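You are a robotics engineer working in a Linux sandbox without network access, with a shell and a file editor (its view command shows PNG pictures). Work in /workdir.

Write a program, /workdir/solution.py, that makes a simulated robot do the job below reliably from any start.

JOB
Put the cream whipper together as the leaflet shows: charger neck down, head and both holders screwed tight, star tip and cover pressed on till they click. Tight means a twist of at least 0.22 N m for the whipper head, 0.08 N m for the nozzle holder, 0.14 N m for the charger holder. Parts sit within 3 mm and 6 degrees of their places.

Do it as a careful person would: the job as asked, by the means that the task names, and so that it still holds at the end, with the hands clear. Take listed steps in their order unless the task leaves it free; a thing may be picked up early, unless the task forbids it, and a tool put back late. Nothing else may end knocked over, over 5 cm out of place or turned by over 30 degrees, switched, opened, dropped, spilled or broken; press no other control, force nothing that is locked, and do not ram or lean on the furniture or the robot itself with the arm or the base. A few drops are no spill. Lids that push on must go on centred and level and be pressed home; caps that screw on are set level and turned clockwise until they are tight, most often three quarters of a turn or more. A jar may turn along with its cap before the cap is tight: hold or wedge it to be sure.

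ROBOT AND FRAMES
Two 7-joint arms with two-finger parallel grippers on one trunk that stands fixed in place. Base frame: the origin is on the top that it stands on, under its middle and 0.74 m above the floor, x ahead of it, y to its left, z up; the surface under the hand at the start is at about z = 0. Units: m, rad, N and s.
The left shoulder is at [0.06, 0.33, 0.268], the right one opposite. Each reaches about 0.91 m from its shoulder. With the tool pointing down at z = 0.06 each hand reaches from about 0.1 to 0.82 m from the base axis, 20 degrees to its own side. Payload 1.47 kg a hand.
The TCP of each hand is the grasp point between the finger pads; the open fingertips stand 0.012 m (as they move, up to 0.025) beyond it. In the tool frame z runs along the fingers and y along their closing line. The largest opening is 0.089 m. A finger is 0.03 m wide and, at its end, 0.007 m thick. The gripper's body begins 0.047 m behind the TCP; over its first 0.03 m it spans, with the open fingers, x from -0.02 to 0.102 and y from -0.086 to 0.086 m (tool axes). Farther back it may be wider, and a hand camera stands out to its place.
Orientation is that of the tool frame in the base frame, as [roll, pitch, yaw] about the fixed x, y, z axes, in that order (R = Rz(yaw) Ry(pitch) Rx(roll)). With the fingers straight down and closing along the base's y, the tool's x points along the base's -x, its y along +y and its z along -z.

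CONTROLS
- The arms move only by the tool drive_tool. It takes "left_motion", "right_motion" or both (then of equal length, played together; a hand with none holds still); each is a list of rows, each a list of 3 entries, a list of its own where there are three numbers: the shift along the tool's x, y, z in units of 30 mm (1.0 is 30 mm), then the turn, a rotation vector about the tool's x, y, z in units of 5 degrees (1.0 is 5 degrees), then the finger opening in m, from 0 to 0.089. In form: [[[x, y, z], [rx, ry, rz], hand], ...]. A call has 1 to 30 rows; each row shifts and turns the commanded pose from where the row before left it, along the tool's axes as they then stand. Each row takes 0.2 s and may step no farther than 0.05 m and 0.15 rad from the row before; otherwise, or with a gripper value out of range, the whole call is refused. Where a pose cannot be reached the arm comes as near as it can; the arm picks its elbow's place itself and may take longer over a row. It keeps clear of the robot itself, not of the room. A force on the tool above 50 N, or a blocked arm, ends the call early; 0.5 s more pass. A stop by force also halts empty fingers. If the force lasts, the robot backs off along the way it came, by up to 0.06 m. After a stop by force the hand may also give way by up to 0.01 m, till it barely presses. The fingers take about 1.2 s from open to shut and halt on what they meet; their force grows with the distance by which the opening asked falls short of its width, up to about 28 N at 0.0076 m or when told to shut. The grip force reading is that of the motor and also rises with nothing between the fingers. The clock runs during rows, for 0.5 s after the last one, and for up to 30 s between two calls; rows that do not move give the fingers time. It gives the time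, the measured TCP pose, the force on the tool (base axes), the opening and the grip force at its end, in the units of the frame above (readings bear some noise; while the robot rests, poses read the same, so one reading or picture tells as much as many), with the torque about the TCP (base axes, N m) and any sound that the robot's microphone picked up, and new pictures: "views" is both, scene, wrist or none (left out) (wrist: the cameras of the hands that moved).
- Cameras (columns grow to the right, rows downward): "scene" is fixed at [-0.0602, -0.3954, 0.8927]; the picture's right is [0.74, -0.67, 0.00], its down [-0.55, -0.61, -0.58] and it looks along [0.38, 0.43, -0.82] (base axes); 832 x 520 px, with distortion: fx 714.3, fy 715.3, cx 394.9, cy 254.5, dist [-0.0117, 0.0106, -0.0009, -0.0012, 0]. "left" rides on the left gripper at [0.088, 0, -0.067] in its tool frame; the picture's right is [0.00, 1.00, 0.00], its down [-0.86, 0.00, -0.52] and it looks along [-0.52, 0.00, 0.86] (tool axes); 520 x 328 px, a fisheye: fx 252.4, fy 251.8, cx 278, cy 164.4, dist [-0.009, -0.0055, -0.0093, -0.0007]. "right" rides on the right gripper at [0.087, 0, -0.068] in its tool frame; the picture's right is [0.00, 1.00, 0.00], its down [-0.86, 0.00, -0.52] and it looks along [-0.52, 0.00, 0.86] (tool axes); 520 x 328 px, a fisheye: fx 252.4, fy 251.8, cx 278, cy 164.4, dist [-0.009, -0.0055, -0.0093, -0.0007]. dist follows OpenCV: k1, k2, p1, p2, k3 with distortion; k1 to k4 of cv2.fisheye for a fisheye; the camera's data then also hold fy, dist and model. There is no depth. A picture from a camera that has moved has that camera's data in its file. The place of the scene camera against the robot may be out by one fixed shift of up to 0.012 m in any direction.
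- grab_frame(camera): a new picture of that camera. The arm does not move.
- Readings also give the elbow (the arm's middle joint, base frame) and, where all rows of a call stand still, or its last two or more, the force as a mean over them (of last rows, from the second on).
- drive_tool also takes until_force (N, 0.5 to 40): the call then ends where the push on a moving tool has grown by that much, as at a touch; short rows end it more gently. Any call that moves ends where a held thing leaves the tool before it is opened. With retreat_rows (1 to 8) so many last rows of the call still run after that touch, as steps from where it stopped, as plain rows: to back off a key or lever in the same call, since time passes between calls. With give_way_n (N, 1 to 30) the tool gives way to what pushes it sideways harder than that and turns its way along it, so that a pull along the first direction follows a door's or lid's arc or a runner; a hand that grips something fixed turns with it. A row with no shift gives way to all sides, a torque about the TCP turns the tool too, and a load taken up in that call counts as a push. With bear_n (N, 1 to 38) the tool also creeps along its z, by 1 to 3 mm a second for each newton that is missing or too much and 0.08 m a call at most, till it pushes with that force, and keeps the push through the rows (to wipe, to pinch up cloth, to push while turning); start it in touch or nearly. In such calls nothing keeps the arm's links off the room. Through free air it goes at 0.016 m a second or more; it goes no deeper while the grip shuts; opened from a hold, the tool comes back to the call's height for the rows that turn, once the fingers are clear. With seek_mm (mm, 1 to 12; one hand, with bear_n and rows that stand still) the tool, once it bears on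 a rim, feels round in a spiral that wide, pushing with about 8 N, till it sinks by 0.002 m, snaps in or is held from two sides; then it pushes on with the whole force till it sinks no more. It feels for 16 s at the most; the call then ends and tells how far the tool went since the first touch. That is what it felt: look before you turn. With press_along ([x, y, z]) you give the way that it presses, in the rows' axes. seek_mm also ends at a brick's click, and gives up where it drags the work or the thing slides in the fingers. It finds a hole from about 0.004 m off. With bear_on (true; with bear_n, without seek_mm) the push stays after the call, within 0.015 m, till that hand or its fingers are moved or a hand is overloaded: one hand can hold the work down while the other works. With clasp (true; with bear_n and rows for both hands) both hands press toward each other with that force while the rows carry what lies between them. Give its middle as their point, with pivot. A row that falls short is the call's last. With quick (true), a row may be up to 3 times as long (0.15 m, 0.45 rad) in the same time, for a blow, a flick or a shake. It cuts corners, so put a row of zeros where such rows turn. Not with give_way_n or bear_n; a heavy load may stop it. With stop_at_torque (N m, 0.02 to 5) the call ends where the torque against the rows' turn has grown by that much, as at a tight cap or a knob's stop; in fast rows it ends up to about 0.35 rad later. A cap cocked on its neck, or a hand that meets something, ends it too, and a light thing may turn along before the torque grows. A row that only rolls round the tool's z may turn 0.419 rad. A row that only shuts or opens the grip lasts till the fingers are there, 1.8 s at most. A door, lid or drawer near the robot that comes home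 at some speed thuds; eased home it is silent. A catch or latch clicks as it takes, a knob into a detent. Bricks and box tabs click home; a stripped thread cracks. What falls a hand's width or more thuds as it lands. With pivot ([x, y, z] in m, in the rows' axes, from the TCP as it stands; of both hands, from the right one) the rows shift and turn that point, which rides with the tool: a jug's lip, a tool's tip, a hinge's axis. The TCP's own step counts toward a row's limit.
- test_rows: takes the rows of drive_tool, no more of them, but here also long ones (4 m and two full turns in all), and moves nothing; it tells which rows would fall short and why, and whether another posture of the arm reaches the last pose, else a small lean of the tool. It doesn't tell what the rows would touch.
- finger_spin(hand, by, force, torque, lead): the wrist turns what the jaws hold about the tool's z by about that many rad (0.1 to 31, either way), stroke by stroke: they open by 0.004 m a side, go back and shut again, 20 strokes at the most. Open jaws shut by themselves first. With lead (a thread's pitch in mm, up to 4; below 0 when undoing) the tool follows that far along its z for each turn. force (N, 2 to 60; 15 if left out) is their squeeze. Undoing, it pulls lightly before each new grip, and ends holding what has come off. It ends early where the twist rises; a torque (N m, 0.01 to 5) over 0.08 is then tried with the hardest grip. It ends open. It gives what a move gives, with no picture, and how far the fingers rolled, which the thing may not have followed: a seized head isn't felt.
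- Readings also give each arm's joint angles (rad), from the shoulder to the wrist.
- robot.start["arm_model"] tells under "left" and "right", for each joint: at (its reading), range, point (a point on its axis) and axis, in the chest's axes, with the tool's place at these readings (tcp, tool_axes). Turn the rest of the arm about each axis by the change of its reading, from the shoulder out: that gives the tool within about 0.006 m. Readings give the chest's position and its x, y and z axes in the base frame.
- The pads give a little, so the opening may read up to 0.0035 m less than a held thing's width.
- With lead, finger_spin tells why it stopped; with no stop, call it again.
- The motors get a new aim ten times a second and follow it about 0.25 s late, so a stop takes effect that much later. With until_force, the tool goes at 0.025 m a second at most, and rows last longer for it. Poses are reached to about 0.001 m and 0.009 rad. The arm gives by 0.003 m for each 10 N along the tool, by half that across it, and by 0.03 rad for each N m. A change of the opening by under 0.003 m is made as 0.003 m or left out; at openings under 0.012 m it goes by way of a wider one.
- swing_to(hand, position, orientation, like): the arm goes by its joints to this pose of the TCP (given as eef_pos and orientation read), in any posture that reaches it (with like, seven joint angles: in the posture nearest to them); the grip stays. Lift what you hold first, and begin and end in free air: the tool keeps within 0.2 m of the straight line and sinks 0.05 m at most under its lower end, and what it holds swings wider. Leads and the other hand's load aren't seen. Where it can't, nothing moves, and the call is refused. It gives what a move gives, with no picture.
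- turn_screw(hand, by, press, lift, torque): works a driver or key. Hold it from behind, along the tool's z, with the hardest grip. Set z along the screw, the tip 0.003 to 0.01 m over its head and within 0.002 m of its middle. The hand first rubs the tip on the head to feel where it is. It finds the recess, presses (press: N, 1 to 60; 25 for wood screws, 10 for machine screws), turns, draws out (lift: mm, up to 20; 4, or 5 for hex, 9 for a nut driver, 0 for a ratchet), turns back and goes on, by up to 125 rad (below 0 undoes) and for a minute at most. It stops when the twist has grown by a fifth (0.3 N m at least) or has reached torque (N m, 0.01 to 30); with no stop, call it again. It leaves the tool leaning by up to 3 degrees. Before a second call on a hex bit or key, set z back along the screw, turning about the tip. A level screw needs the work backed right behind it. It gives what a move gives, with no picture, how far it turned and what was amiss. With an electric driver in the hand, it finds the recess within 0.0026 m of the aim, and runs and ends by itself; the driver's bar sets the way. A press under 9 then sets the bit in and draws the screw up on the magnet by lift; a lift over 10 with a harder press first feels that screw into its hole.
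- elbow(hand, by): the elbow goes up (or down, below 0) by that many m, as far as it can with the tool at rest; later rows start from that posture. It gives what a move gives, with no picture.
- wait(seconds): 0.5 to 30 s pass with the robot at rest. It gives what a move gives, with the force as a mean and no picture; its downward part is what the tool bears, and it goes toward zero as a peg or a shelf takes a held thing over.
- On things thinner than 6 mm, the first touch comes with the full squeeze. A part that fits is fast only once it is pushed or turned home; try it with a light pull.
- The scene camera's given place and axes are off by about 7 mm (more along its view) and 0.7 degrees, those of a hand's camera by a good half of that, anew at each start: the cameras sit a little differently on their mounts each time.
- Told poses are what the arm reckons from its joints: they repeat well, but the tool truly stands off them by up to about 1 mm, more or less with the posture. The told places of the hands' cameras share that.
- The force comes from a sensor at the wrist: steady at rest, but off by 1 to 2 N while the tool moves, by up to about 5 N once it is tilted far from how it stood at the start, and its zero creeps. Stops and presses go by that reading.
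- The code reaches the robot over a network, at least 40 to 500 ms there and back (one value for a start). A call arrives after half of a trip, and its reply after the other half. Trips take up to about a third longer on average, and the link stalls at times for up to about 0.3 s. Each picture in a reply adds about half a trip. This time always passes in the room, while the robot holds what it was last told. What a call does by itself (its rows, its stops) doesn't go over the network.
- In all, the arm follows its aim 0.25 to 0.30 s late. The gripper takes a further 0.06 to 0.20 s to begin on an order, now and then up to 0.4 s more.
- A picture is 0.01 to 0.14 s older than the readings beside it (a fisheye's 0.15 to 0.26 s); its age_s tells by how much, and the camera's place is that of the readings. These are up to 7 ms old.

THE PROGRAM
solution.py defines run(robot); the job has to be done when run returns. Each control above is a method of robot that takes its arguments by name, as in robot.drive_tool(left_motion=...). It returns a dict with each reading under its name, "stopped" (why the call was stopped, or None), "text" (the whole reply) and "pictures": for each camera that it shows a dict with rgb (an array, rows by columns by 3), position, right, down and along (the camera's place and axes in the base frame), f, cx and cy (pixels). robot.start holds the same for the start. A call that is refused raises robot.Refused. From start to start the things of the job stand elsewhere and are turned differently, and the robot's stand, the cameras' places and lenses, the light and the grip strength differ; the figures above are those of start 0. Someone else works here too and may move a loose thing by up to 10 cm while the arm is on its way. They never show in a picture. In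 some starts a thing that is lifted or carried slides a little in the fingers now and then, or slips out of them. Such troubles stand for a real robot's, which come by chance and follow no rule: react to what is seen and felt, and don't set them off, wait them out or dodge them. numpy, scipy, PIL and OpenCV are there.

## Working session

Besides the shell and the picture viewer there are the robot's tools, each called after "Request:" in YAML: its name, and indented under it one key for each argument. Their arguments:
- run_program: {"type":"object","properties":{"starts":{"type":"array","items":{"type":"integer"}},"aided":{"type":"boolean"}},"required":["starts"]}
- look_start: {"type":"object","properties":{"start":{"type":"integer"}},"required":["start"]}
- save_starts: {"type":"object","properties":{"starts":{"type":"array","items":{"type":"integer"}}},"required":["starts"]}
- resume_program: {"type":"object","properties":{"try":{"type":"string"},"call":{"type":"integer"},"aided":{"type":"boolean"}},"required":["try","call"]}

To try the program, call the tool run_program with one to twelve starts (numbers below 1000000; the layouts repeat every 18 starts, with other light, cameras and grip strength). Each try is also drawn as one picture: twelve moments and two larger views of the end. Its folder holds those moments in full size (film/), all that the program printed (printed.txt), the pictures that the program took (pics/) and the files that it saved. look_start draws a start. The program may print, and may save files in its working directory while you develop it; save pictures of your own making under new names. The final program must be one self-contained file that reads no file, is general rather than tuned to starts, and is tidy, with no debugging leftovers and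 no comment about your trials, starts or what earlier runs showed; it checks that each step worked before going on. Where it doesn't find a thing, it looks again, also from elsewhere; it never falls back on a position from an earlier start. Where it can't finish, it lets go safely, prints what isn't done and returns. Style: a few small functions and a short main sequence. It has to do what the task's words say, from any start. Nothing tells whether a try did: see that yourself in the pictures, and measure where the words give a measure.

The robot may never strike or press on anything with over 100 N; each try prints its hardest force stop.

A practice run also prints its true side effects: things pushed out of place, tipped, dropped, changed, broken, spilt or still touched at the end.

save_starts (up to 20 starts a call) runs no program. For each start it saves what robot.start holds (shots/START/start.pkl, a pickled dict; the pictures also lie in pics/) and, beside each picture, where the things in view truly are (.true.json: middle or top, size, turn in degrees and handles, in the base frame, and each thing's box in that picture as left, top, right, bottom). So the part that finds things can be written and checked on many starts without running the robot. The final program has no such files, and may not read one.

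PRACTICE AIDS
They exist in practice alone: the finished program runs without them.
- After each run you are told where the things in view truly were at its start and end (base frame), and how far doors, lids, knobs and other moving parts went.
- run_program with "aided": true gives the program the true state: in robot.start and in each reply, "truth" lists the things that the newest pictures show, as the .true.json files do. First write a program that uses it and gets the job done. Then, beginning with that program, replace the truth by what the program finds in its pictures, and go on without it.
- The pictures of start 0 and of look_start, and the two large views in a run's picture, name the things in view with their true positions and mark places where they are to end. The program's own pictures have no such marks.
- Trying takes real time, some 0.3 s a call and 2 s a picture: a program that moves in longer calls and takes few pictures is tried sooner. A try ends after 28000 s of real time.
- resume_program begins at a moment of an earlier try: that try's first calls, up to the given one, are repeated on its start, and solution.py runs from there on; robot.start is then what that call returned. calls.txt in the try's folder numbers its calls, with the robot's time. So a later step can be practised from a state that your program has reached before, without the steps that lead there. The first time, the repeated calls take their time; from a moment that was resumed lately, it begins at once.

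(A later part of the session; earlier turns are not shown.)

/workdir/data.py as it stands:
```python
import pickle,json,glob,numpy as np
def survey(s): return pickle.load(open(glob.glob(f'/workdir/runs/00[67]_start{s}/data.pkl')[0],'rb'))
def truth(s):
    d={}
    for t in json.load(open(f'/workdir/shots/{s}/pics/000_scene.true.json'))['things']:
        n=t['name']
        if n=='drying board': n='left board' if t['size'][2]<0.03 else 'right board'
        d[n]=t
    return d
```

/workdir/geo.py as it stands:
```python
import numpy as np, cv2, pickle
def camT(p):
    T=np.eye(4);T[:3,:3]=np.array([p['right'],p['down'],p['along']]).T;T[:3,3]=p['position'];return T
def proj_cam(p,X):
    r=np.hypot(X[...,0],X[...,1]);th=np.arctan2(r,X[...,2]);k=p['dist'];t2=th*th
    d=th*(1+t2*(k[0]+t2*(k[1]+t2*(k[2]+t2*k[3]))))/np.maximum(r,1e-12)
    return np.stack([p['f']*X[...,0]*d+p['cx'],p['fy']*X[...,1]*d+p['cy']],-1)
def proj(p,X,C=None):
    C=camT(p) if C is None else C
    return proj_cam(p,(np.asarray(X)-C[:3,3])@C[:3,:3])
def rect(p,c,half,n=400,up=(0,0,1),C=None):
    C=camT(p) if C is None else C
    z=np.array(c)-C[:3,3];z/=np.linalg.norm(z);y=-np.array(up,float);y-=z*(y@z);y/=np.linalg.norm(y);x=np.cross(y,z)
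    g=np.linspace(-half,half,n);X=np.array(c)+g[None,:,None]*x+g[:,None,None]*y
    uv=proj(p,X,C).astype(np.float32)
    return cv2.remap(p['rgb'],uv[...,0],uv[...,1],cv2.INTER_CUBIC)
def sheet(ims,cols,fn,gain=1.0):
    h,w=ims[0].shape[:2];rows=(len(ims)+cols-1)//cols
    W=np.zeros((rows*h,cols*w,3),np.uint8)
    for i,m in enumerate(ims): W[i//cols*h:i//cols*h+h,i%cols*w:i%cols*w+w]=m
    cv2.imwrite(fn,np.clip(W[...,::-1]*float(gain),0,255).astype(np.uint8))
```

```bash
cd /workdir; cat src/g_steps.py; cat plan_test.py; cat fake.py; cat lg.sh
```

```text
# ---------------------------------------------------------------- the steps

# In the whipper's frame, in mm: the part's axis, the height where it is let go and that of its seat.
# Then the twist that makes it tight, whether it clicks home, and the opening of the fingers that press it.
Step = collections.namedtuple("Step", "name x rest seat twist clicks opening", defaults=(0, False, 0))
STEPS = [Step("sleeve", 0, 88, 11.7, opening=53.5),
         Step("measuring tube", 0, 82.6, 82.6),
         Step("gasket", 0, 132, 120, opening=36),
         Step("head", 0, 113, 107, twist=0.22),
         Step("piston", NOZZLE_PORT, 140, 140),
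         Step("nozzle holder", NOZZLE_PORT, 160, 154, twist=0.08),
         Step("charger", CHARGER_PORT, 140, 140),
         Step("charger holder", CHARGER_PORT, 153, 147, twist=0.14),
         Step("star tip", NOZZLE_PORT, 190.4, 184, clicks=True),
         Step("cover", NOZZLE_PORT, 197.5, 196, clicks=True)]


def proud(cell, step):
    """By how many mm the part stands above its seat."""
    return cell.seats[step.name][2, 3] / MM - step.seat


def inspect(cell, step, views):
    """See whether the part sits on the whipper, and how high. If it is askew it counts as loose, if unseen as lost."""
    believed = cell.parts.get(step.name)
    cell.mount(step.name, None)
    whipper, slack = cell.whipper, FREE * [0.2, 0.2, 0.3, 0.15, 0.15, 0.3]
    starts = [PARTS[step.name].at(whipper.pose @ mm(step.x, 0, z)) for z in np.arange(step.seat, step.rest + 9, 4)]
    part = best_of([(fit(views, {part: slack}, cell.things, reaches=(5, 3, 2))[0], part)
                    for part in starts + [believed] * bool(believed)])[1]
    score = fit(views, {part: slack, whipper: LEVEL * 0.2}, cell.furniture, reaches=(3, 2), drift=0.3 * MM)[0]
    if step.name == "head" and score > SEEN:
        cell.face(part.pose)
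    x, y, z = (inv(whipper.pose) @ part.pose)[:3, 3] / MM
    if score > SEEN and np.hypot(x - step.x, y) < 3 and z < step.rest + 5 and part.axis[2] > np.cos(rad(12)):
        cell.mount(step.name, mm(step.x, 0, z))
    else:
        note(cell, step.name, score, part)


def check(cell, step, views):
    inspect(cell, step, views)
    if step.name not in cell.seats:
        raise Trouble(f"the {step.name} does not sit right")


def find_in_hand(arm, views):
    """The load where the pictures show it, with the whipper set right against it.

    It counts as sitting the way it was grasped, unless the pictures clearly show that it has slid or turned.
    """
    def fitted(part):
        fit(views, {part: slack}, arm.cell.things, reaches=(4, 2), axes=axes)
        return (matches(views, part, arm.cell.things) - 0.2).sum(), part

    axes, grip = axes_from(Z, arm.pose[:3, 1]), place(arm.pose, 0.015 * Z[None])[0]
    slack = FREE * ([0.3, 0.3, 0.3, 0.15, 0.1, 0.3] if arm.load.name in SQUAT else [0.1, 0.1, 0.1, 0.005, 0.005, 0])
    grasped, closing = fitted(arm.load.at(arm.pose @ arm.grasped)), axes[:, 0]
    best = best_of([grasped, fitted(arm.carried[0])])
    for _ in range(4):
        part = best[1]
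        slides = [*np.outer([3, 6, 10], [*part.axis * MM, 0, 0, 0]), *np.outer([0.1, 0.2], [0, 0, 0, *closing]),
                  *np.outer([3, 6], [*np.cross(closing, part.axis) * MM, 0, 0, 0])]
        other = best_of([fitted(part.at(twisted(part.pose, sign * slide, grip))) for slide in slides for sign in (1, -1)])
        if other[0] < 1.1 * best[0] + 1:
            break
        best = other
    part = best[1] if best[0] > 1.2 * grasped[0] + 4 else grasped[1]
    loose = {part: slack, arm.cell.whipper: LEVEL * [0.3, 0.3, 0, 0, 0, 0.15]}
    if min(fit(views, loose, arm.cell.furniture, reaches=(3, 2), drift=0.5 * MM, axes=axes)) < SEEN - 0.1:
        raise Trouble(f"the {arm.load.name} is not made out over the whipper")
    return part


def line_up(arm, step, height):
    """Bring the load upright over its place, with its lower end at that height, by what both cameras show."""
    cell = arm.cell
    for tries in range(6):
        views = [arm.look(), arm.other.look()]
        if not arm.holding:
            raise Trouble(f"the {step.name} slipped out of the fingers")
        if not tries:
            sight(cell, views, cell.whipper, arm.carried)
        part = find_in_hand(arm, views)
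        arm.load = part.at(inv(arm.pose) @ part.pose)
        error = (cell.whipper.pose @ mm(step.x, 0, height))[:3, 3] - part.pose[:3, 3]
        if norm(error[:2]) < (0.5 + 0.15 * tries) * MM and abs(error[2]) < 3 * MM and part.axis[2] > np.cos(rad(1 + 0.4 * tries)):
            return
        goal = twisted(arm.pose, np.r_[error, np.cross(part.axis, Z)], part.pose[:3, 3])
        if clearance(place(goal, arm.hand.surface), arm.obstacles()) < MM:
            break
        arm.line(goal)
    raise Trouble(f"the {step.name} cannot be lined up")


def lower(arm, step):
    """Lower the load into its place, dabbing round about if it lands on a rim. Returns whether it went down."""
    def above():
        return arm.carried[0].pose[2, 3] - arm.cell.whipper.pose[2, 3] - step.rest * MM

    start = arm.pose
    for aside in [0 * Z, *1.2 * MM * heading(rad(np.arange(0, 360, 90))), *2.2 * MM * heading(rad(np.arange(45, 405, 45)))]:
        if aside.any():
            arm.line(shifted(arm.pose, 3 * MM * Z))
            arm.line(shifted(start, aside + (arm.pose - start)[2, 3] * Z))
        for _ in range(2):
            if above() > 1.5 * MM:
                arm.line(shifted(arm.pose, -(above() + 2 * MM) * Z), step=1.5 * MM, until_force=3)
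        if above() < 4.5 * MM:
            return True
    return False


def push(arm, most, enough):
    """Push straight down, giving way to side forces, till `enough` says so or the force is the most allowed; then ease off."""
    free = arm.reading("ft_force")
    for _ in range(60):
        force = arm.reading("ft_force") - free
        if force[2] > most or enough(force[2]):
            break
        arm.drive([((force * [0.1, 0.1, 0] - 1.5 * Z) * MM @ arm.pose[:3, :3], 0 * Z)])
    if ease := int(max(force[2], 0) / 2.8):
        arm.drive([(2 * MM * Z @ arm.pose[:3, :3], 0 * Z)] * ease)


def awkwardness(cell):
    """For each heading of the head, how hard it is for the arm near the star tip to come at the nozzle from its free side."""
    arm = min(cell.arms, key=lambda arm: norm(arm.points[0] - cell.parts.get("star tip", cell.whipper).centre))
    tools = cell.whipper.pose @ SPINS @ mm(NOZZLE_PORT, 0, 200, turn(-rad(70) * Y) @ DOWN)
    strain = np.min([arm.reach(tools @ roll, [*cell.room, *cell.things])[1] for roll in SPINS[::12]], 0)
    return ndimage.uniform_filter1d(np.minimum(strain, 5), 5, mode="wrap")


def put_on(cell, step):
    """Fetch the part, line it up over its place, lower it and let go."""
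    if step.name in cell.seats:
        return
    costs = awkwardness(cell) if step.name == "head" else 0
    arm = next((arm for arm in cell.arms if arm.load), None) or fetch(cell, step.name, cell.whipper.pose @ mm(step.x, 0, step.rest) @ SPINS)
    below = norm(cell.whipper.surface[:, :2] - [step.x * MM, 0], axis=1) < arm.load.solids[0][0].radius + 4 * MM
    hover = cell.whipper.surface[below, 2].max() / MM + 7
    tools = cell.whipper.pose @ mm(step.x, 0, step.rest) @ SPINS @ inv(arm.load.pose)
    room = room_for(tools, arm.reading("opening") / MM, 7, cell.things, 3 * MM)
    costs += np.where(room >= room.max() - MM, 0.3 * arm.reach(tools, [*cell.room, *cell.things])[1], np.inf)
    arm.other.park()
    arm.go(shifted(tools, (hover + 15 - step.rest) * MM * Z), costs, 3 * MM)
    watch(arm, (cell.whipper.pose @ mm(step.x, 0, hover))[:3, 3])
    for _ in range(2):
        line_up(arm, step, hover)
        if lower(arm, step):
            break
        arm.line(shifted(arm.pose, ((hover + 5) * MM - arm.carried[0].pose[2, 3]) * Z), step=0.008)
    else:
        raise Trouble(f"the {step.name} does not go down into its place")
    if step.name == "head":
        cell.face(arm.carried[0].pose)
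    if step.clicks:
        push(arm, 15, lambda force: cell.clicked)
    release(arm)
    check(cell, step, [arm.look(), arm.other.look()])


def come_over(arm, step, height, width, spare, wound_back=0):
    """Bring the hand, pointing down, over the part. Returns the tool pose with the fingertips at that height on the part."""
    cell = arm.cell
    holds = SPINS @ frame((height + fingertip(width * MM)) * Z, DOWN)
    tools = cell.piece(step.name).pose @ holds
    room = room_for(tools, width + spare / 3, spare * 2 / 3, [cell.whipper, arm.other.hand], 4 * MM)
    arm.rise()
    arm.grip((width + spare) * MM)
    above = shifted(tools, (cell.whipper.surface[:, 2].max() + 0.012 - cell.seats[step.name][2, 3] - height) * Z)
    costs = np.where(room >= room.max() - 0.5 * MM, wound_back * np.abs(arm.roll(arm.reach(above, arm.obstacles())[0]) + 2.6), np.inf)
    chosen = arm.go(above, costs, 4 * MM)
    sight(cell, [arm.look()], cell.whipper)
    return cell.piece(step.name).pose @ holds[chosen]


def press_home(cell, step):
    """Press the part down with the fingertips if it has not gone home by itself."""
    if proud(cell, step) < 2.5 and (cell.clicked or not step.clicks):
        return
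    cell.park()
    arm, top = cell.nearest_arm(cell.whipper.centre), PARTS[step.name].solids[0][0].height
    descend(arm, come_over(arm, step, top + 4 * MM, step.opening, 0), step.name)
    home = cell.whipper.pose[2, 3] + (step.seat + 1.5) * MM + top + fingertip(step.opening * MM)
    push(arm, 37, lambda force: cell.clicked if step.clicks else force > 14 and arm.pose[2, 3] < home)
    arm.rise()
    check(cell, step, look_round(cell, cell.piece(step.name)))
    if proud(cell, step) > 2.5 or step.clicks and not cell.clicked:
        raise Trouble(f"the {step.name} has not gone home")


@contextlib.contextmanager
def bottle_held(cell):
    """One hand holds the bottle from the side, between sleeve and shoulder. Gives the other arm."""
    holds = mm(0, 0, 74, turn(rad(np.arange(0, 360, 5))[:, None] * Z) @ turn(rad(88) * Y) @ DOWN) @ frame(-0.015 * Z)
    things, back = [*cell.room, *cell.things], frame(-0.06 * Z)
    tools = cell.whipper.pose @ holds
    room = np.min([clearance(place(tools @ frame(-way * Z), gripper(70).surface), things) for way in (0, 0.03, 0.06)], 0)
    above, costs = frame(cell.whipper.pose[:3, 3] + 0.17 * Z, DOWN)[None], []
    for arm in cell.arms:
        worker = arm.other.body(arm.other.reach(above, things)[0][0])
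        postures, strains = zip(*[arm.reach(goals, things) for goals in (tools, tools @ back)])
        crowding = 30 * (0.18 - clearance(arm.links(postures[1])[:, :9], [worker], 0.18))
        costs.append(np.where(room > 5 * MM, np.max(strains, 0) + crowding, np.inf))
    side = np.min(costs, 1).argmin()
    arm = cell.arms[side]
    cell.park()
    arm.grip(0.07)
    hold = holds[arm.go(tools @ back, costs[side], 4 * MM)]
    sight(cell, [arm.look()], cell.whipper)
    try:
        arm.line(cell.whipper.pose @ hold @ back)
        descend(arm, cell.whipper.pose @ hold, "bottle")
        arm.grip(0.044)
        if not arm.holding:
            raise Trouble("the fingers did not close on the bottle")
        yield arm.other
    finally:
        arm.grip(0.07)
        arm.line(cell.whipper.pose @ hold @ back)


def stroke(arm, tight, zero):
    """Turn the grip clockwise as far as the wrist goes, creeping once the twist rises. Returns whether the thread is tight."""
    def twist():
        return arm.reading("ft_torque")[2] - zero

    while (count := min(int((2.6 - arm.roll(arm.posture)) / rad(5)), 30)) > 0:
        if arm.drive([(0 * Z, rad(5) * Z)] * count, bear_n=3, stop_at_torque=0.1) or twist() > 0.09:
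            twists = []
            while arm.roll(arm.posture) < 2.9 and (len(twists) < 5 or np.mean(twists[-3:]) > 0.075):
                arm.drive([(0 * Z, rad(1) * Z)] * 2)
                twists.append(twist())
                if len(twists) > 1 and np.mean(twists[-3:]) > tight * (1.7 if len(twists) < 16 else 1.35):
                    return True
                if len(twists) > 24:
                    return False
    return False


def screw_tight(cell, step):
    """Screw the part down, stroke by stroke, while the other hand holds the bottle."""
    width, _, _, top = bands(step.name)[0]
    with bottle_held(cell) as arm:
        for _ in range(8):
            descend(arm, come_over(arm, step, top - 0.012, width / MM, 12, wound_back=1), step.name)
            zero, before, spread_open = arm.reading("ft_torque")[2], arm.pose, arm.opening
            try:
                arm.grip(0)
                tight = stroke(arm, step.twist, zero)
                part = arm.pose @ inv(before) @ cell.piece(step.name).pose
            finally:
                arm.grip(spread_open)
            cell.mount(step.name, mm(step.x, 0, max((part[2, 3] - cell.whipper.pose[2, 3]) / MM, step.seat)))
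            if step.name == "head":
                cell.face(part)
            arm.rise()
            if tight:
                break
        else:
            raise Trouble(f"the {step.name} does not get tight")
    cell.park()
    check(cell, step, look_round(cell, cell.piece(step.name)))
    if proud(cell, step) > 2.5:
        raise Trouble(f"the {step.name} is tight but has not gone down")


def take_stock(cell, step, tries):
    """After trouble: get the hands clear, and see where the whipper is and whether the part is on it."""
    for arm in cell.arms:
        if not arm.holding:
            arm.load = None
        arm.rise()
    cell.park()
    views = locate(cell, "bottle")
    if loaded := [arm for arm in cell.arms if arm.load]:
        if tries % 2 == 0:
            put_down(loaded[0])
    elif step.name not in cell.parts or cell.parts[step.name].pose[2, 3] > 0.08:
        inspect(cell, step, views)


def fit_part(cell, step):
    """Do one step of the leaflet, trying again if it goes wrong."""
    cell.clicked = False
    for tries in range(6):
        try:
            if tries:
                take_stock(cell, step, tries)
            put_on(cell, step)
            (screw_tight if step.twist else press_home)(cell, step)
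            return cell.mount(step.name, mm(step.x, 0, step.seat))
        except Trouble as trouble:
            print(f"Trouble with the {step.name}: {trouble}.")
    raise Trouble(f"the {step.name} could not be fitted")


def get_bearings(cell):
    """Find the furniture and the parts, and have a close look at the bottle."""
    for tries in range(3):
        with contextlib.suppress(Trouble):
            survey(cell, again=tries > 0)
            return locate(cell, "bottle")
    raise Trouble("the work place is not made out")


def clear_hands(cell):
    for arm in cell.arms:
        with contextlib.suppress(Trouble):
            if arm.load and arm.holding:
                put_down(arm)
    for arm in [*sorted(cell.arms, key=lambda arm: -arm.pose[2, 3])] * 2:
        with contextlib.suppress(Trouble):
            arm.park()


def run(robot):
    cell, left_to_do = Cell(robot), list(STEPS)
    try:
        get_bearings(cell)
        while left_to_do:
            fit_part(cell, left_to_do[0])
            left_to_do.pop(0)
        print("The whipper is put together.")
    except Trouble as trouble:
        print(f"Stopped, since {trouble}. Not fitted: {', '.join(step.name for step in left_to_do)}.")
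    clear_hands(cell)
# planning test: kinematic fake, vision stubbed
import os,warnings;warnings.simplefilter("ignore")
import sys,io,pickle,time,traceback,types
from fake import *
import whip as W
from multiprocessing import Pool
GT=pickle.load(open('gt.pkl','rb'))
class F2(Fake):
    def __init__(s,start):
        super().__init__(start);s.block={'left':0,'right':0};s.notes=[]
    def drive_tool(s,left_motion=None,right_motion=None,**k):
        h='left' if left_motion else 'right';a=s.arm(h);T=a.pose;q=a.posture[None];rows=left_motion or right_motion
        assert 1<=len(rows)<=30
        for sh,r,o in rows:
            assert norm(sh)*0.03<0.0501 and 0<=o<=0.089,(sh,r,o)
            T=T@frame(np.array(sh)*0.03,turn(np.array(r)*rad(5)));q,ok=a.solve(T[None],q,0)
            if not ok[0]:
                d=norm(a.chain(q)[0][0][:3,3]-T[:3,3])
                if d>1e-3 or Rotation.from_matrix(a.chain(q)[0][0][:3,:3].T@T[:3,:3]).magnitude()>0.13: s.notes.append(f'short {h} {d*1e3:.0f}mm {np.round(q[0],1)} {sys._getframe(4).f_code.co_name}');break
        s.put(h,q[0],T);s.state[h+'_opening']=max(o,s.block[h])
        if o>s.block[h]+1e-3: s.block[h]=0
        if 'until_force' not in k and 'bear_n' not in k and np.any([r[0] for r in rows]):
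            P=place(T,a.outline())
            for t in a.obstacles():
                if (g:=clearance(P,[t]))<-0.001: s.notes.append(f'HIT {h} {t.name} {g*1e3:.0f} in {sys._getframe(4).f_code.co_name}')
        return s.out(0.7+0.2*len(rows))
def one(st):
    rb=F2(st);G=GT[st];out=io.StringIO();sys.stdout=out;t0=time.time();W.RNG=np.random.default_rng(0)
    parts={m.name:m.at(G['parts'][m.name]) for m in TN.values()}
    for n in('sleeve','gasket'):
        if parts[n].axis[2]<-0.5: parts[n]=parts[n].at(parts[n].pose@mm(0,0,parts[n].solids[0][0].height*1e3,turn(np.pi*X)))
    W.find_furniture=lambda v:[f.at(p) for f,p in zip((LEFT_BOARD,RIGHT_BOARD,LEAFLET),G['F'])]
    W.search=lambda v,p,sc:(0.6,parts[p.name]);W.best_fit=lambda v,ps,sc:(0.6,ps[0]);W.refined=lambda v,p,sc:(0.6,p)
    W.fit=lambda v,loose,*a,**k:[0.6]*len(loose);W.nearest_views=lambda *a:[];W.Arm.look=lambda a:rb.out(1.2)
    def inspect(cell,step,views):
        z=cell.seats[step.name][2,3]*1e3 if step.name in cell.seats else None
        cell.mount(step.name,mm(step.x,0,step.seat if z is not None or (step.name=='sleeve' and st%2) else step.rest))
    W.inspect=inspect
    def push(arm,most,enough):
        if most>20: arm.cell.clicked=True
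    W.push=push
    cnt=[0]
    def stroke(arm,tight,zero):
        a=2.6-arm.roll(arm.posture);n=int(a/0.3)+1;arm.drive([(0*Z,a/n*Z)]*n,bear_n=3);cnt[0]+=a;print(f' st{np.degrees(a):.0f}',end='')
        if cnt[0]>6*np.pi:
            arm.drive([(0*Z,(6*np.pi-cnt[0])/n*Z)]*n,bear_n=3);cnt[0]=0;rb.t+=45;return True
    W.stroke=stroke
    og=O['grip']
    def grip(arm,o):
        fn=sys._getframe(1)
        if fn.f_code.co_name=='pick' and o==0: rb.block[arm.side]=fn.f_locals['width']*MM
        if fn.f_code.co_name=='bottle_held' and o<0.05: rb.block[arm.side]=0.051;print(f' [hold {arm.side} az{np.degrees(bearing(-arm.pose[:3,2])):.0f} {np.min(fn.f_locals["costs"],1).round(1)}]',end='')
        if fn.f_code.co_name=='screw_tight' and o==0: rb.block[arm.side]=fn.f_locals['width']
        og(arm,o)
        if fn.f_code.co_name=='touch_lightly': rb.state[arm.side+'_gripper_force']=1.5
    W.Arm.grip=grip
    def plan(cell,part,holds,goals):
        t=time.time();r=O['plan_grasp'](cell,part,holds,goals)
        if r: h=inv(part.pose)@r[1]@frame(fingertip(r[2]*MM)*Z);print(f' ({r[0].side[0]} lean{np.degrees(np.arccos(-h[2,2].clip(-1,1))):.0f} z{h[2,3]*1e3:.0f} w{r[2]:.0f}+{r[3]-r[2]:.0f} {time.time()-t:.0f}s)',end='')
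        else: print(f' (none {time.time()-t:.0f}s)',end='')
        return r
    W.plan_grasp=plan
    def fit_part(cell,step):
        print(f'\n   {step.name}:',end='');t=time.time();O['fit_part'](cell,step);print(f' {rb.t:.0f}s cpu{time.time()-t:.0f}',*dict.fromkeys(rb.notes),end='');rb.notes.clear()
    W.fit_part=fit_part
    def route(a,goal,e):
        t=time.time();r=O['route'](a,goal,e)
        if time.time()-t>3 or not len(r): rb.notes.append(f'route{e} {a.side} {time.time()-t:.0f}s n{len(r)} {sys._getframe(2).f_code.co_name}'+(f' {np.round(a.posture,1)}>{np.round(goal,1)}' if VERB else ''))
        return r
    W.Arm.route=route
    def tinit(e,*a):
        print(' <'+'>'.join(f'{f.name}:{f.lineno}' for f in traceback.extract_stack()[:-1] if 'whip' in f.filename)[-110:]+'>',end='');Exception.__init__(e,*a)
        if VERB: c=rb.cell;c.robot=None;pickle.dump(c,open(f'/tmp/cell{st}.pkl','wb'));c.robot=rb;raise SystemError
    W.Trouble.__init__=tinit
    def init(c,robot): rb.cell=c;O['init'](c,robot)
    W.Cell.__init__=init
    try: W.run(rb)
    except SystemError: print(*rb.notes)
    except Exception: traceback.print_exc(file=out)
    sys.stdout=sys.__stdout__
    return f'== {st} cpu {time.time()-t0:.0f} calls {rb.n} t {rb.t:.0f}'+out.getvalue()
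VERB=bool(os.environ.get("V"))
O=dict(route=W.Arm.route,grip=W.Arm.grip,plan_grasp=W.plan_grasp,fit_part=W.fit_part,init=W.Cell.__init__)
if __name__=='__main__':
    with Pool(int(os.environ.get("NP",2))) as p:
        for r in p.imap(one,[int(a) for a in sys.argv[1:]] or range(18)): print(r,flush=True)
# kinematic stand-in for the robot (no physics, no pictures)
from dev import *
import pickle
class Fake:
    class Refused(Exception): pass
    def __init__(s,start):
        s.start=pickle.load(open(f'/workdir/shots/{start}/start.pkl','rb'));s.state={k:v for k,v in s.start.items()};s.state['stopped']=None;s.n=0;s.t=0;s.cell=None
    def arm(s,h): return s.cell.arms[h=='right']
    def put(s,h,q,T=None):
        T=s.arm(h).chain(np.array(q)[None])[0][0] if T is None else T
        s.state[h+'_joint angles']=list(q);s.state[h+'_eef_pos']=list(T[:3,3]);s.state[h+'_orientation']=list(Rotation.from_matrix(T[:3,:3]).as_euler('xyz'))
    def out(s,dt): s.n+=1;s.t+=dt;s.state['time']=s.t;s.state['text']='';return dict(s.state)
    def swing_to(s,hand,position,orientation,like): s.put(hand,like);return s.out(2)
    def drive_tool(s,left_motion=None,right_motion=None,**k):
        h='left' if left_motion else 'right';a=s.arm(h);T=a.pose;q=a.posture[None]
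        for sh,r,o in left_motion or right_motion:
            T=T@frame(np.array(sh)*0.03,turn(np.array(r)*rad(5)));q,ok=a.solve(T[None],q,0)
            if not ok[0]: print('   !! row falls short',h,np.round(q,2))
        s.put(h,q[0],T);s.state[h+'_opening']=o;return s.out(0.7+0.2*len(left_motion or right_motion))
    def wait(s,seconds): return s.out(seconds)
    def grab_frame(s,camera):
        a=s.arm(camera);C=a.pose@a.camera.told;p=dict(s.start['pictures'][camera]);p.update(position=C[:3,3],right=C[:3,0],down=C[:3,1],along=C[:3,2])
        return dict(s.out(0.5),pictures={camera:p})
#!/bin/bash
# lg.sh RUN START [width] [pattern to start from]
grep -v 'head pan, tilt: [^/]*$' /workdir/runs/$1_start$2/log.txt | sed -n "/${4:-.}/,\$p" | sed 's/stopped in row \([0-9]*\) ([a-z ]*): \(.\{0,24\}\)[^/]*/STOP\1 \2/; s/\[ */[/g; s/  */ /g' | cut -c1-${3:-170}
```

```bash
cd /workdir; ls runs | tail -8; awk '/bottle_held|stroke|screw_tight|come_over|descend|rise/' runs/046_start0/calls_full.txt | sed 's/\[ */[/g; s/  */ /g' | cut -c1-200 | sed -n 1,400p | grep -n "" | sed -n '/bottle_held/,$p' | head -70
```

```text
040_start2
041_start2
042_start2
043_start2
044_start2
045_start1
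046_start0
046_start9
4: #325 583s w939 bottle_held swing l p[305.1 -67.2 252.2] F[0.1 0.2 -0.2] Mz0.000 o66.5 g0 j7 -1.34 
5: #326 586s w941 bottle_held swing l p[409.8 285. 342.2] F[0.1 0.2 -0.2] Mz0.010 o66.5 g0 j7 -1.68 
6: #327 587s w943 bottle_held swing l p[219.8 519.2 350.1] F[0.1 0.3 -0.2] Mz0.000 o66.5 g0 j7 -2.02 
7: #328 590s w947 bottle_held swing r p[371.8 -340. 303.7] F[-0.4 -0.2 -0.2] Mz-0.010 o88.9 g0 j7 -0.73 
8: #329 593s w950 bottle_held swing r p[219.9 -520.2 349.4] F[-0.4 0. -0.5] Mz0.000 o88.9 g0 j7 -2.02 
9: #330 595s w952 bottle_held drive l p[220.6 519.9 350.4] F[0.4 0.2 -0.2] Mz0.000 o69.6 g0 j7 -2.02 
10: #331 597s w954 bottle_held swing l p[344.1 357.1 278.8] F[-0.1 0.2 -0.4] Mz0.020 o69.6 g0 j7 -2.27 
11: #332 599s w956 bottle_held swing l p[382.8 166.7 177. ] F[0.2 -0.1 -0.3] Mz-0.020 o69.6 g0 j7 -2.53 
12: #333 601s w958 bottle_held swing l p[350.2 -6.9 76.3] F[0. -0.1 -0.7] Mz-0.010 o69.6 g0 j7 -2.78 
13: #336 604s w962 bottle_held drive l p[350.1 -7.6 76.2] F[0.1 0. -0.7] Mz-0.020 o69.6 g0 j7 -2.77 
14: #337 607s w966 bottle_held drive l {'until_force': 5} p[314.9 -55.9 75.2] F[0. 0. -0.5] Mz0.010 o69.6 g0 j7 -2.79 
15: #338 610s w977 bottle_held drive l p[315. -55.9 75.3] F[0.2 -0.2 -0.1] Mz-0.030 o51.1 g28 j7 -2.79 
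16: #339 611s w988 come_over drive r p[220.2 -520. 349.6] F[-0.5 0. -0.4] Mz0.000 o68.9 g0 j7 -2.02 
17: #340 614s w1007 come_over swing r p[368.6 -318. 297.6] F[-0.6 -0.1 -0.3] Mz0.010 o68.9 g0 j7 -1.78 
18: #341 616s w1021 come_over swing r p[305.7 -68.4 205.4] F[-0.6 0. -0.4] Mz0.000 o68.9 g0 j7 -1.54 
19: #344 622s w1063 screw_tight drive r {'until_force': 5} p[308. -66.3 155.9] F[-0.5 0. -0.1] Mz0.000 o68.9 g0 j7 -1.55 
20: #345 624s w1079 screw_tight drive r p[307.8 -66.9 155.7] F[-4.5 -3.9 2.6] Mz-0.020 o58.1 g28 j7 -1.55 
21: #346 632s w1146 stroke drive r {'bear_n': 3, 'stop_at_torque': 0.1} p[308.8 -67.6 155. ] F[-1.2 -4.3 1.4] Mz0.040 o58.1 g28 j7 0.98 
22: #347 636s w1183 stroke drive r {'bear_n': 3, 'stop_at_torque': 0.1} p[308. -67.4 154.1] F[-1.3 -4.4 1.4] Mz0.030 o58.1 g27 j7 2.46 
23: #348 637s w1192 stroke drive r {'bear_n': 3, 'stop_at_torque': 0.1} p[308.1 -67.2 154.1] F[-2. -5. 3.2] Mz0.030 o58.1 g27 j7 2.54 
24: #349 640s w1215 screw_tight drive r p[307.8 -67.8 154.1] F[-1. -0.2 -0.3] Mz0.010 o69.3 g0 j7 2.54 
25: #350 641s w1226 screw_tight drive r p[308.2 -66.4 193.7] F[-0.7 -0.3 -0.1] Mz0.000 o69.3 g0 j7 2.52 
26: #351 644s w1254 come_over swing r p[307.5 -65.9 202.5] F[-0.8 -0.2 -0.5] Mz0.000 o69.3 g0 j7 0.84 
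27: #352 647s w1278 come_over swing r p[307.2 -65.6 205.7] F[-0.7 -0.1 -0.4] Mz0.000 o69.3 g0 j7 -0.83 
28: #353 650s w1304 come_over swing r p[307.9 -66.7 203. ] F[-0.8 0. -0.3] Mz0.000 o69.3 g0 j7 -2.50 
29: #356 655s w1347 screw_tight drive r {'until_force': 5} p[307.6 -68.2 154.9] F[-1. -0.1 -0.1] Mz0.010 o69.3 g0 j7 -2.50 
30: #357 658s w1372 screw_tight drive r p[307.7 -68.5 155.2] F[-0.2 0.1 -0.2] Mz0.020 o57.7 g27 j7 -2.50 
31: #358 664s w1448 stroke drive r {'bear_n': 3, 'stop_at_torque': 0.1} p[307.6 -68.3 154.4] F[-2.2 -1.3 3. ] Mz0.010 o57.7 g27 j7 0.02 
32: #359 672s w1539 stroke drive r {'bear_n': 3, 'stop_at_torque': 0.1} p[307.8 -67.8 153.4] F[-1.4 -0.9 3. ] Mz0.020 o57.7 g27 j7 2.42 
33: #360 674s w1553 stroke drive r {'bear_n': 3, 'stop_at_torque': 0.1} p[307.9 -67.9 153.4] F[-1.6 -1.1 2.9] Mz0.020 o57.7 g27 j7 2.58 
34: #361 676s w1572 screw_tight drive r p[307.9 -68.1 152.5] F[-0.9 0.2 -0.3] Mz0.010 o69.3 g0 j7 2.58 
35: #362 677s w1587 screw_tight drive r p[307.9 -68.5 202. ] F[-0.8 0.1 -0.4] Mz0.010 o69.3 g0 j7 2.56 
36: #363 681s w1630 come_over swing r p[307.2 -67. 211.6] F[-0.7 0.3 -0.4] Mz0.010 o69.3 g0 j7 0.59 
37: #364 684s w1665 come_over swing r p[308. -67.9 201.4] F[-0.8 0.1 -0.3] Mz0.010 o69.3 g0 j7 -1.39 
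38: #367 689s w1717 screw_tight drive r {'until_force': 5} p[308.5 -67.4 153. ] F[-0.7 0.1 -0.5] Mz0.000 o69.3 g0 j7 -1.38 
39: #368 691s w1740 screw_tight drive r p[307.6 -68.1 153.4] F[-1.5 0. -0.1] Mz0.010 o58.1 g28 j7 -1.38 
40: #369 699s w1834 stroke drive r {'bear_n': 3, 'stop_at_torque': 0.1} p[308.2 -68.1 152.4] F[-1.7 -1.1 2.3] Mz0.000 o58.1 g27 j7 1.13 
41: #370 706s w1899 stroke drive r {'bear_n': 3, 'stop_at_torque': 0.1} p[308.1 -68.2 152. ] F[-3. -1.5 3.3] Mz0.030 o58.1 g27 j7 2.46 
42: #371 707s w1911 stroke drive r {'bear_n': 3, 'stop_at_torque': 0.1} p[308. -68.1 151.9] F[-2.2 -1.3 2.9] Mz0.010 o58.1 g28 j7 2.55 
43: #372 709s w1930 screw_tight drive r p[307.8 -68.4 151.9] F[-0.9 0. -0.4] Mz0.000 o69.3 g0 j7 2.55 
44: #373 710s w1938 screw_tight drive r p[308.1 -67.6 192. ] F[-0.7 0. 0. ] Mz0.000 o69.3 g0 j7 2.52 
45: #374 714s w1966 come_over swing r p[307.6 -67. 200.6] F[-0.9 0.2 -0.4] Mz0.010 o69.3 g0 j7 0.85 
46: #375 716s w2000 come_over swing r p[307.8 -67.1 202.8] F[-0.8 0. -0.3] Mz0.000 o69.3 g0 j7 -0.83 
47: #376 720s w2029 come_over swing r p[308.1 -67.4 200.2] F[-0.7 0.2 -0.2] Mz0.000 o69.3 g0 j7 -2.50 
48: #379 724s w2077 screw_tight drive r {'until_force': 5} p[307.7 -68.4 152.5] F[-0.6 0. -0.2] Mz0.000 o69.3 g0 j7 -2.49 
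49: #380 726s w2098 screw_tight drive r p[308. -68.5 152.3] F[-0.5 -0.4 0. ] Mz0.010 o57.7 g27 j7 -2.49 
50: #381 736s w2209 stroke drive r {'bear_n': 3, 'stop_at_torque': 0.1} p[307.8 -68.3 151.5] F[-3.2 -2.3 3.2] Mz0.020 o57.7 g27 j7 0.03 
51: #382 747s w2346 stroke drive r {'bear_n': 3, 'stop_at_torque': 0.1} p[307.9 -68. 150.5] F[-1.3 -0.8 0.6] Mz-0.110 o57.7 g28 j7 2.40 stopped in row 29 (right hand): the torque grew by the amount asked
52: #383 748s w2358 stroke drive r p[308. -67.8 150.5] F[-0.1 0.4 -0.5] Mz0.120 o57.7 g27 j7 2.43 
53: #384 750s w2370 stroke drive r p[307.9 -67.7 150.5] F[-0.5 0.3 -0.1] Mz0.200 o57.7 g28 j7 2.46 
54: #385 751s w2383 stroke drive r p[307.9 -67.7 150.5] F[-0.2 -0.1 -0.3] Mz0.310 o57.7 g28 j7 2.49 
55: #386 752s w2395 stroke drive r p[307.8 -67.6 150.5] F[-0.6 -0.5 0. ] Mz0.410 o57.7 g28 j7 2.52 
56: #387 754s w2408 stroke drive r p[307.7 -67.5 150.5] F[-0.6 -0.6 0.1] Mz0.560 o57.7 g27 j7 2.55 
57: #388 756s w2421 screw_tight drive r p[307.7 -67.6 150.4] F[-0.5 -0.1 -0.4] Mz0.000 o69.3 g0 j7 2.57 
58: #389 757s w2430 screw_tight drive r p[307.5 -67.5 200.9] F[-0.6 -0.1 -0.6] Mz0.010 o69.3 g0 j7 2.54 
59: #390 759s w2436 bottle_held drive l p[315.7 -55.7 75.6] F[0.1 0. -0.5] Mz-0.020 o69.6 g0 j7 -2.79 
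60: #391 760s w2437 bottle_held drive l p[358.6 -12.1 76.4] F[-0.3 0. -0.4] Mz0.020 o69.6 g0 j7 -2.71 
61: #392 763s w2441 screw_tight swing r p[366.9 -222.4 279.1] F[-0.7 -0.1 -0.3] Mz0.010 o69.3 g0 j7 1.02 
62: #393 766s w2445 screw_tight swing r p[332.7 -388.3 337.4] F[-0.5 0.2 -0.3] Mz0.000 o69.3 g0 j7 -0.51 
63: #394 769s w2448 screw_tight swing r p[220.1 -519.9 349.6] F[-0.7 0.3 -0.5] Mz0.000 o69.3 g0 j7 -2.02 
64: #395 770s w2449 screw_tight drive l p[358.6 -12.3 150.8] F[-0.2 0. -0.5] Mz0.000 o69.6 g0 j7 -2.61 
65: #396 773s w2453 screw_tight swing l p[381.4 169.7 217.6] F[-0.2 0. -0.3] Mz0.010 o69.6 g0 j7 -2.42 
66: #397 775s w2455 screw_tight swing l p[339.1 362.2 296.6] F[0. 0.2 -0.1] Mz0.000 o69.6 g0 j7 -2.23 
67: #398 777s w2458 screw_tight swing l p[219.8 520.1 350.9] F[0. 0.2 -0.1] Mz-0.010 o69.6 g0 j7 -2.03 
68: #551 1060s w2944 bottle_held swing r p[376.5 -108.5 246.5] F[-0.5 0.5 -0.4] Mz0.080 o30.8 g0 j7 -2.54 
69: #552 1062s w2946 bottle_held swing r p[361.9 -254.7 288.3] F[-0.8 0.3 -0.6] Mz0.020 o30.8 g0 j7 -2.37 
70: #553 1064s w2948 bottle_held swing r p[307.4 -400. 325. ] F[-0.4 0.2 -0.6] Mz0.020 o30.8 g0 j7 -2.20 
71: #554 1066s w2951 bottle_held swing r p[220. -519. 349.8] F[-0.4 0. -0.6] Mz0.010 o30.8 g0 j7 -2.02 
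72: #555 1069s w2954 bottle_held swing l p[426.2 287.7 322.9] F[0.4 0. -0.2] Mz-0.020 o88.9 g0 j7 -1.76 
73: #556 1071s w2956 bottle_held swing l p[219.9 518.6 350.4] F[0.5 0. -0.4] Mz-0.030 o88.9 g0 j7 -2.02 
```

```bash
cd /workdir; cat t22.py; cat dev.py | head -60; ls runs/046_start0/lu*.pkl runs/046_start9/lu*.pkl | wc -l
```

```text
# offline test of the in-hand fit on dumps
import sys,glob,types,pickle
from dev import *
import whip as W
from multiprocessing import Pool
cv2.setNumThreads(1)
NT={v.name:k for k,v in TN.items()}
def load(f,g):
    d=pickle.load(open(f,'rb'));hs=[gripper(o).at(p) for _,_,p,o in d['views']]
    V=[View(l,c,hs[k],hs[1-k]) for k,(l,c,_,_) in enumerate(d['views'])]
    cell=types.SimpleNamespace(seats=d['seats'],furniture=[]);w=Cell.model(cell,'bottle').at(d['whipper']);cell.whipper=w;cell.things=[w]
    n,p=d['load'];g=d.get('grasped',g);arm=types.SimpleNamespace(cell=cell,pose=d['pose'],load=PARTS[n].at(g),grasped=g);arm.carried=[arm.load.at(arm.pose@g)]
    return V,arm,d
def e(part,T,name):
    return (place(part.pose,PARTS[name].middle[None])[0]-T[NT[name]]['centre'])*1e3
def one(a):
    f,g=a;out=f[5:-4]
    for k,sl in enumerate(SL):
        V,arm,d=load(f,g);n=arm.load.name
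        if k==0: out+=f" {n[:9]:9} prior{np.round(e(arm.carried[0],d['truth'],n),1)}"
        else:
            P=arm.carried[0];ax=np.cross(arm.pose[:3,1],P.axis);P.pose=twisted(P.pose,np.r_[sl[0]*MM*P.axis+sl[1]*MM*ax,sl[2]*arm.pose[:3,1]],P.centre);arm.grasped=inv(arm.pose)@P.pose
        try: p=W.find_in_hand(arm,V)
        except Trouble: out+=' TROUBLE';continue
        r=e(p,d['truth'],n)-e(arm.cell.whipper,d['truth'],'bottle')
        out+=f" |{norm(r[:2]):4.1f} z{r[2]:4.1f} t{np.degrees(np.arccos(p.axis[2].clip(-1,1))):.0f}"+(f"/{d['truth'][NT[n]]['tilt']} m{match(V,p,[arm.cell.whipper]):.2f}" if k==0 else '')
    return out
SL=[(0,0,0),(6,0,0),(0,5,0),(0,0,0.2)]
def jobs(pat):
    out=[];last=None
    for f in sorted(glob.glob(pat)):
        d=pickle.load(open(f,'rb'));n=int(f[-8:-4]);key=(f[:-10],d['load'][0])
        if key!=last or (key[1]=='star tip' and n==1050): g=d['load'][1];cnt=0
        last=key;cnt+=1
        if cnt<=3 and (key[1] not in SQUAT or cnt==1): out.append((f,g))
    return out
if __name__=='__main__':
    with Pool(2) as p: print(*p.map(one,jobs(sys.argv[1])),sep='\n')
from whip import *
from data import *
import geo,time
np.set_printoptions(precision=2,suppress=True,linewidth=200)
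def views_of(P,cams=None):
    cams=cams or {q['h']:Camera(q['pic'],q['T']) for q in P}
    return [View(q['pic'],cams[q['h']],gripper(round(1000*q['r'][q['h']+'_opening']) if 'r' in q else 89).at(q['T']),gripper(89).at(frame(-5*Z))) for q in P],cams
def overlay(view,things,c=None,half=None,n=400,others=(),gamma=0.7):
    rgb=(255*(view.lens['rgb']/255.)**gamma).astype(np.uint8)
    if c is None: k=2;o=np.zeros(2);im=cv2.resize(rgb,None,fx=2,fy=2,interpolation=cv2.INTER_CUBIC);f=lambda p:(p+0.5)*2-0.5
    else:
        pc=view.pixel(np.array(c,float));k=n/2/(half*252/norm(view.eye-c))
        M=np.array([[k,0,n/2-k*pc[0]],[0,k,n/2-k*pc[1]]]);im=cv2.warpAffine(rgb,M,(n,n),flags=cv2.INTER_CUBIC);f=lambda p:p*k+M[:,2]
    for t in things:
        e=Edges(view,t,[o for o in (*things,*others) if o is not t],2)
        for p,m in zip(f(e.pixels),e.match()):
            cv2.circle(im,tuple(np.round(p*16).astype(int)),14,(0,255,0) if m>0.4 else (255,0,255),-1,cv2.LINE_AA,4)
    return im
def furniture_truth(s):
    t=truth(s);out=[]
    for th in(LEFT_BOARD,RIGHT_BOARD): out.append(th.at(frame(t[th.name]['centre'][:2]+[0],turn(Z*rad(t[th.name]['yaw']+90)))))
    l=t['leaflet'];out.append(LEAFLET.at(frame(l['centre'][:2]+[0],turn(Z*rad(l['yaw']+90)))@mm(-96.5)))
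    return out
TN={'whipper bottle':BOTTLE,'grip sleeve':SLEEVE,'measuring tube':TUBE,'gasket':GASKET,'whipper head':HEAD,'valve piston':PISTON,'nozzle holder':NOZZLE_HOLDER,'cream charger':CHARGER,'charger holder':CHARGER_HOLDER,'star tip':TIP,'tip cover':COVER}
70
```

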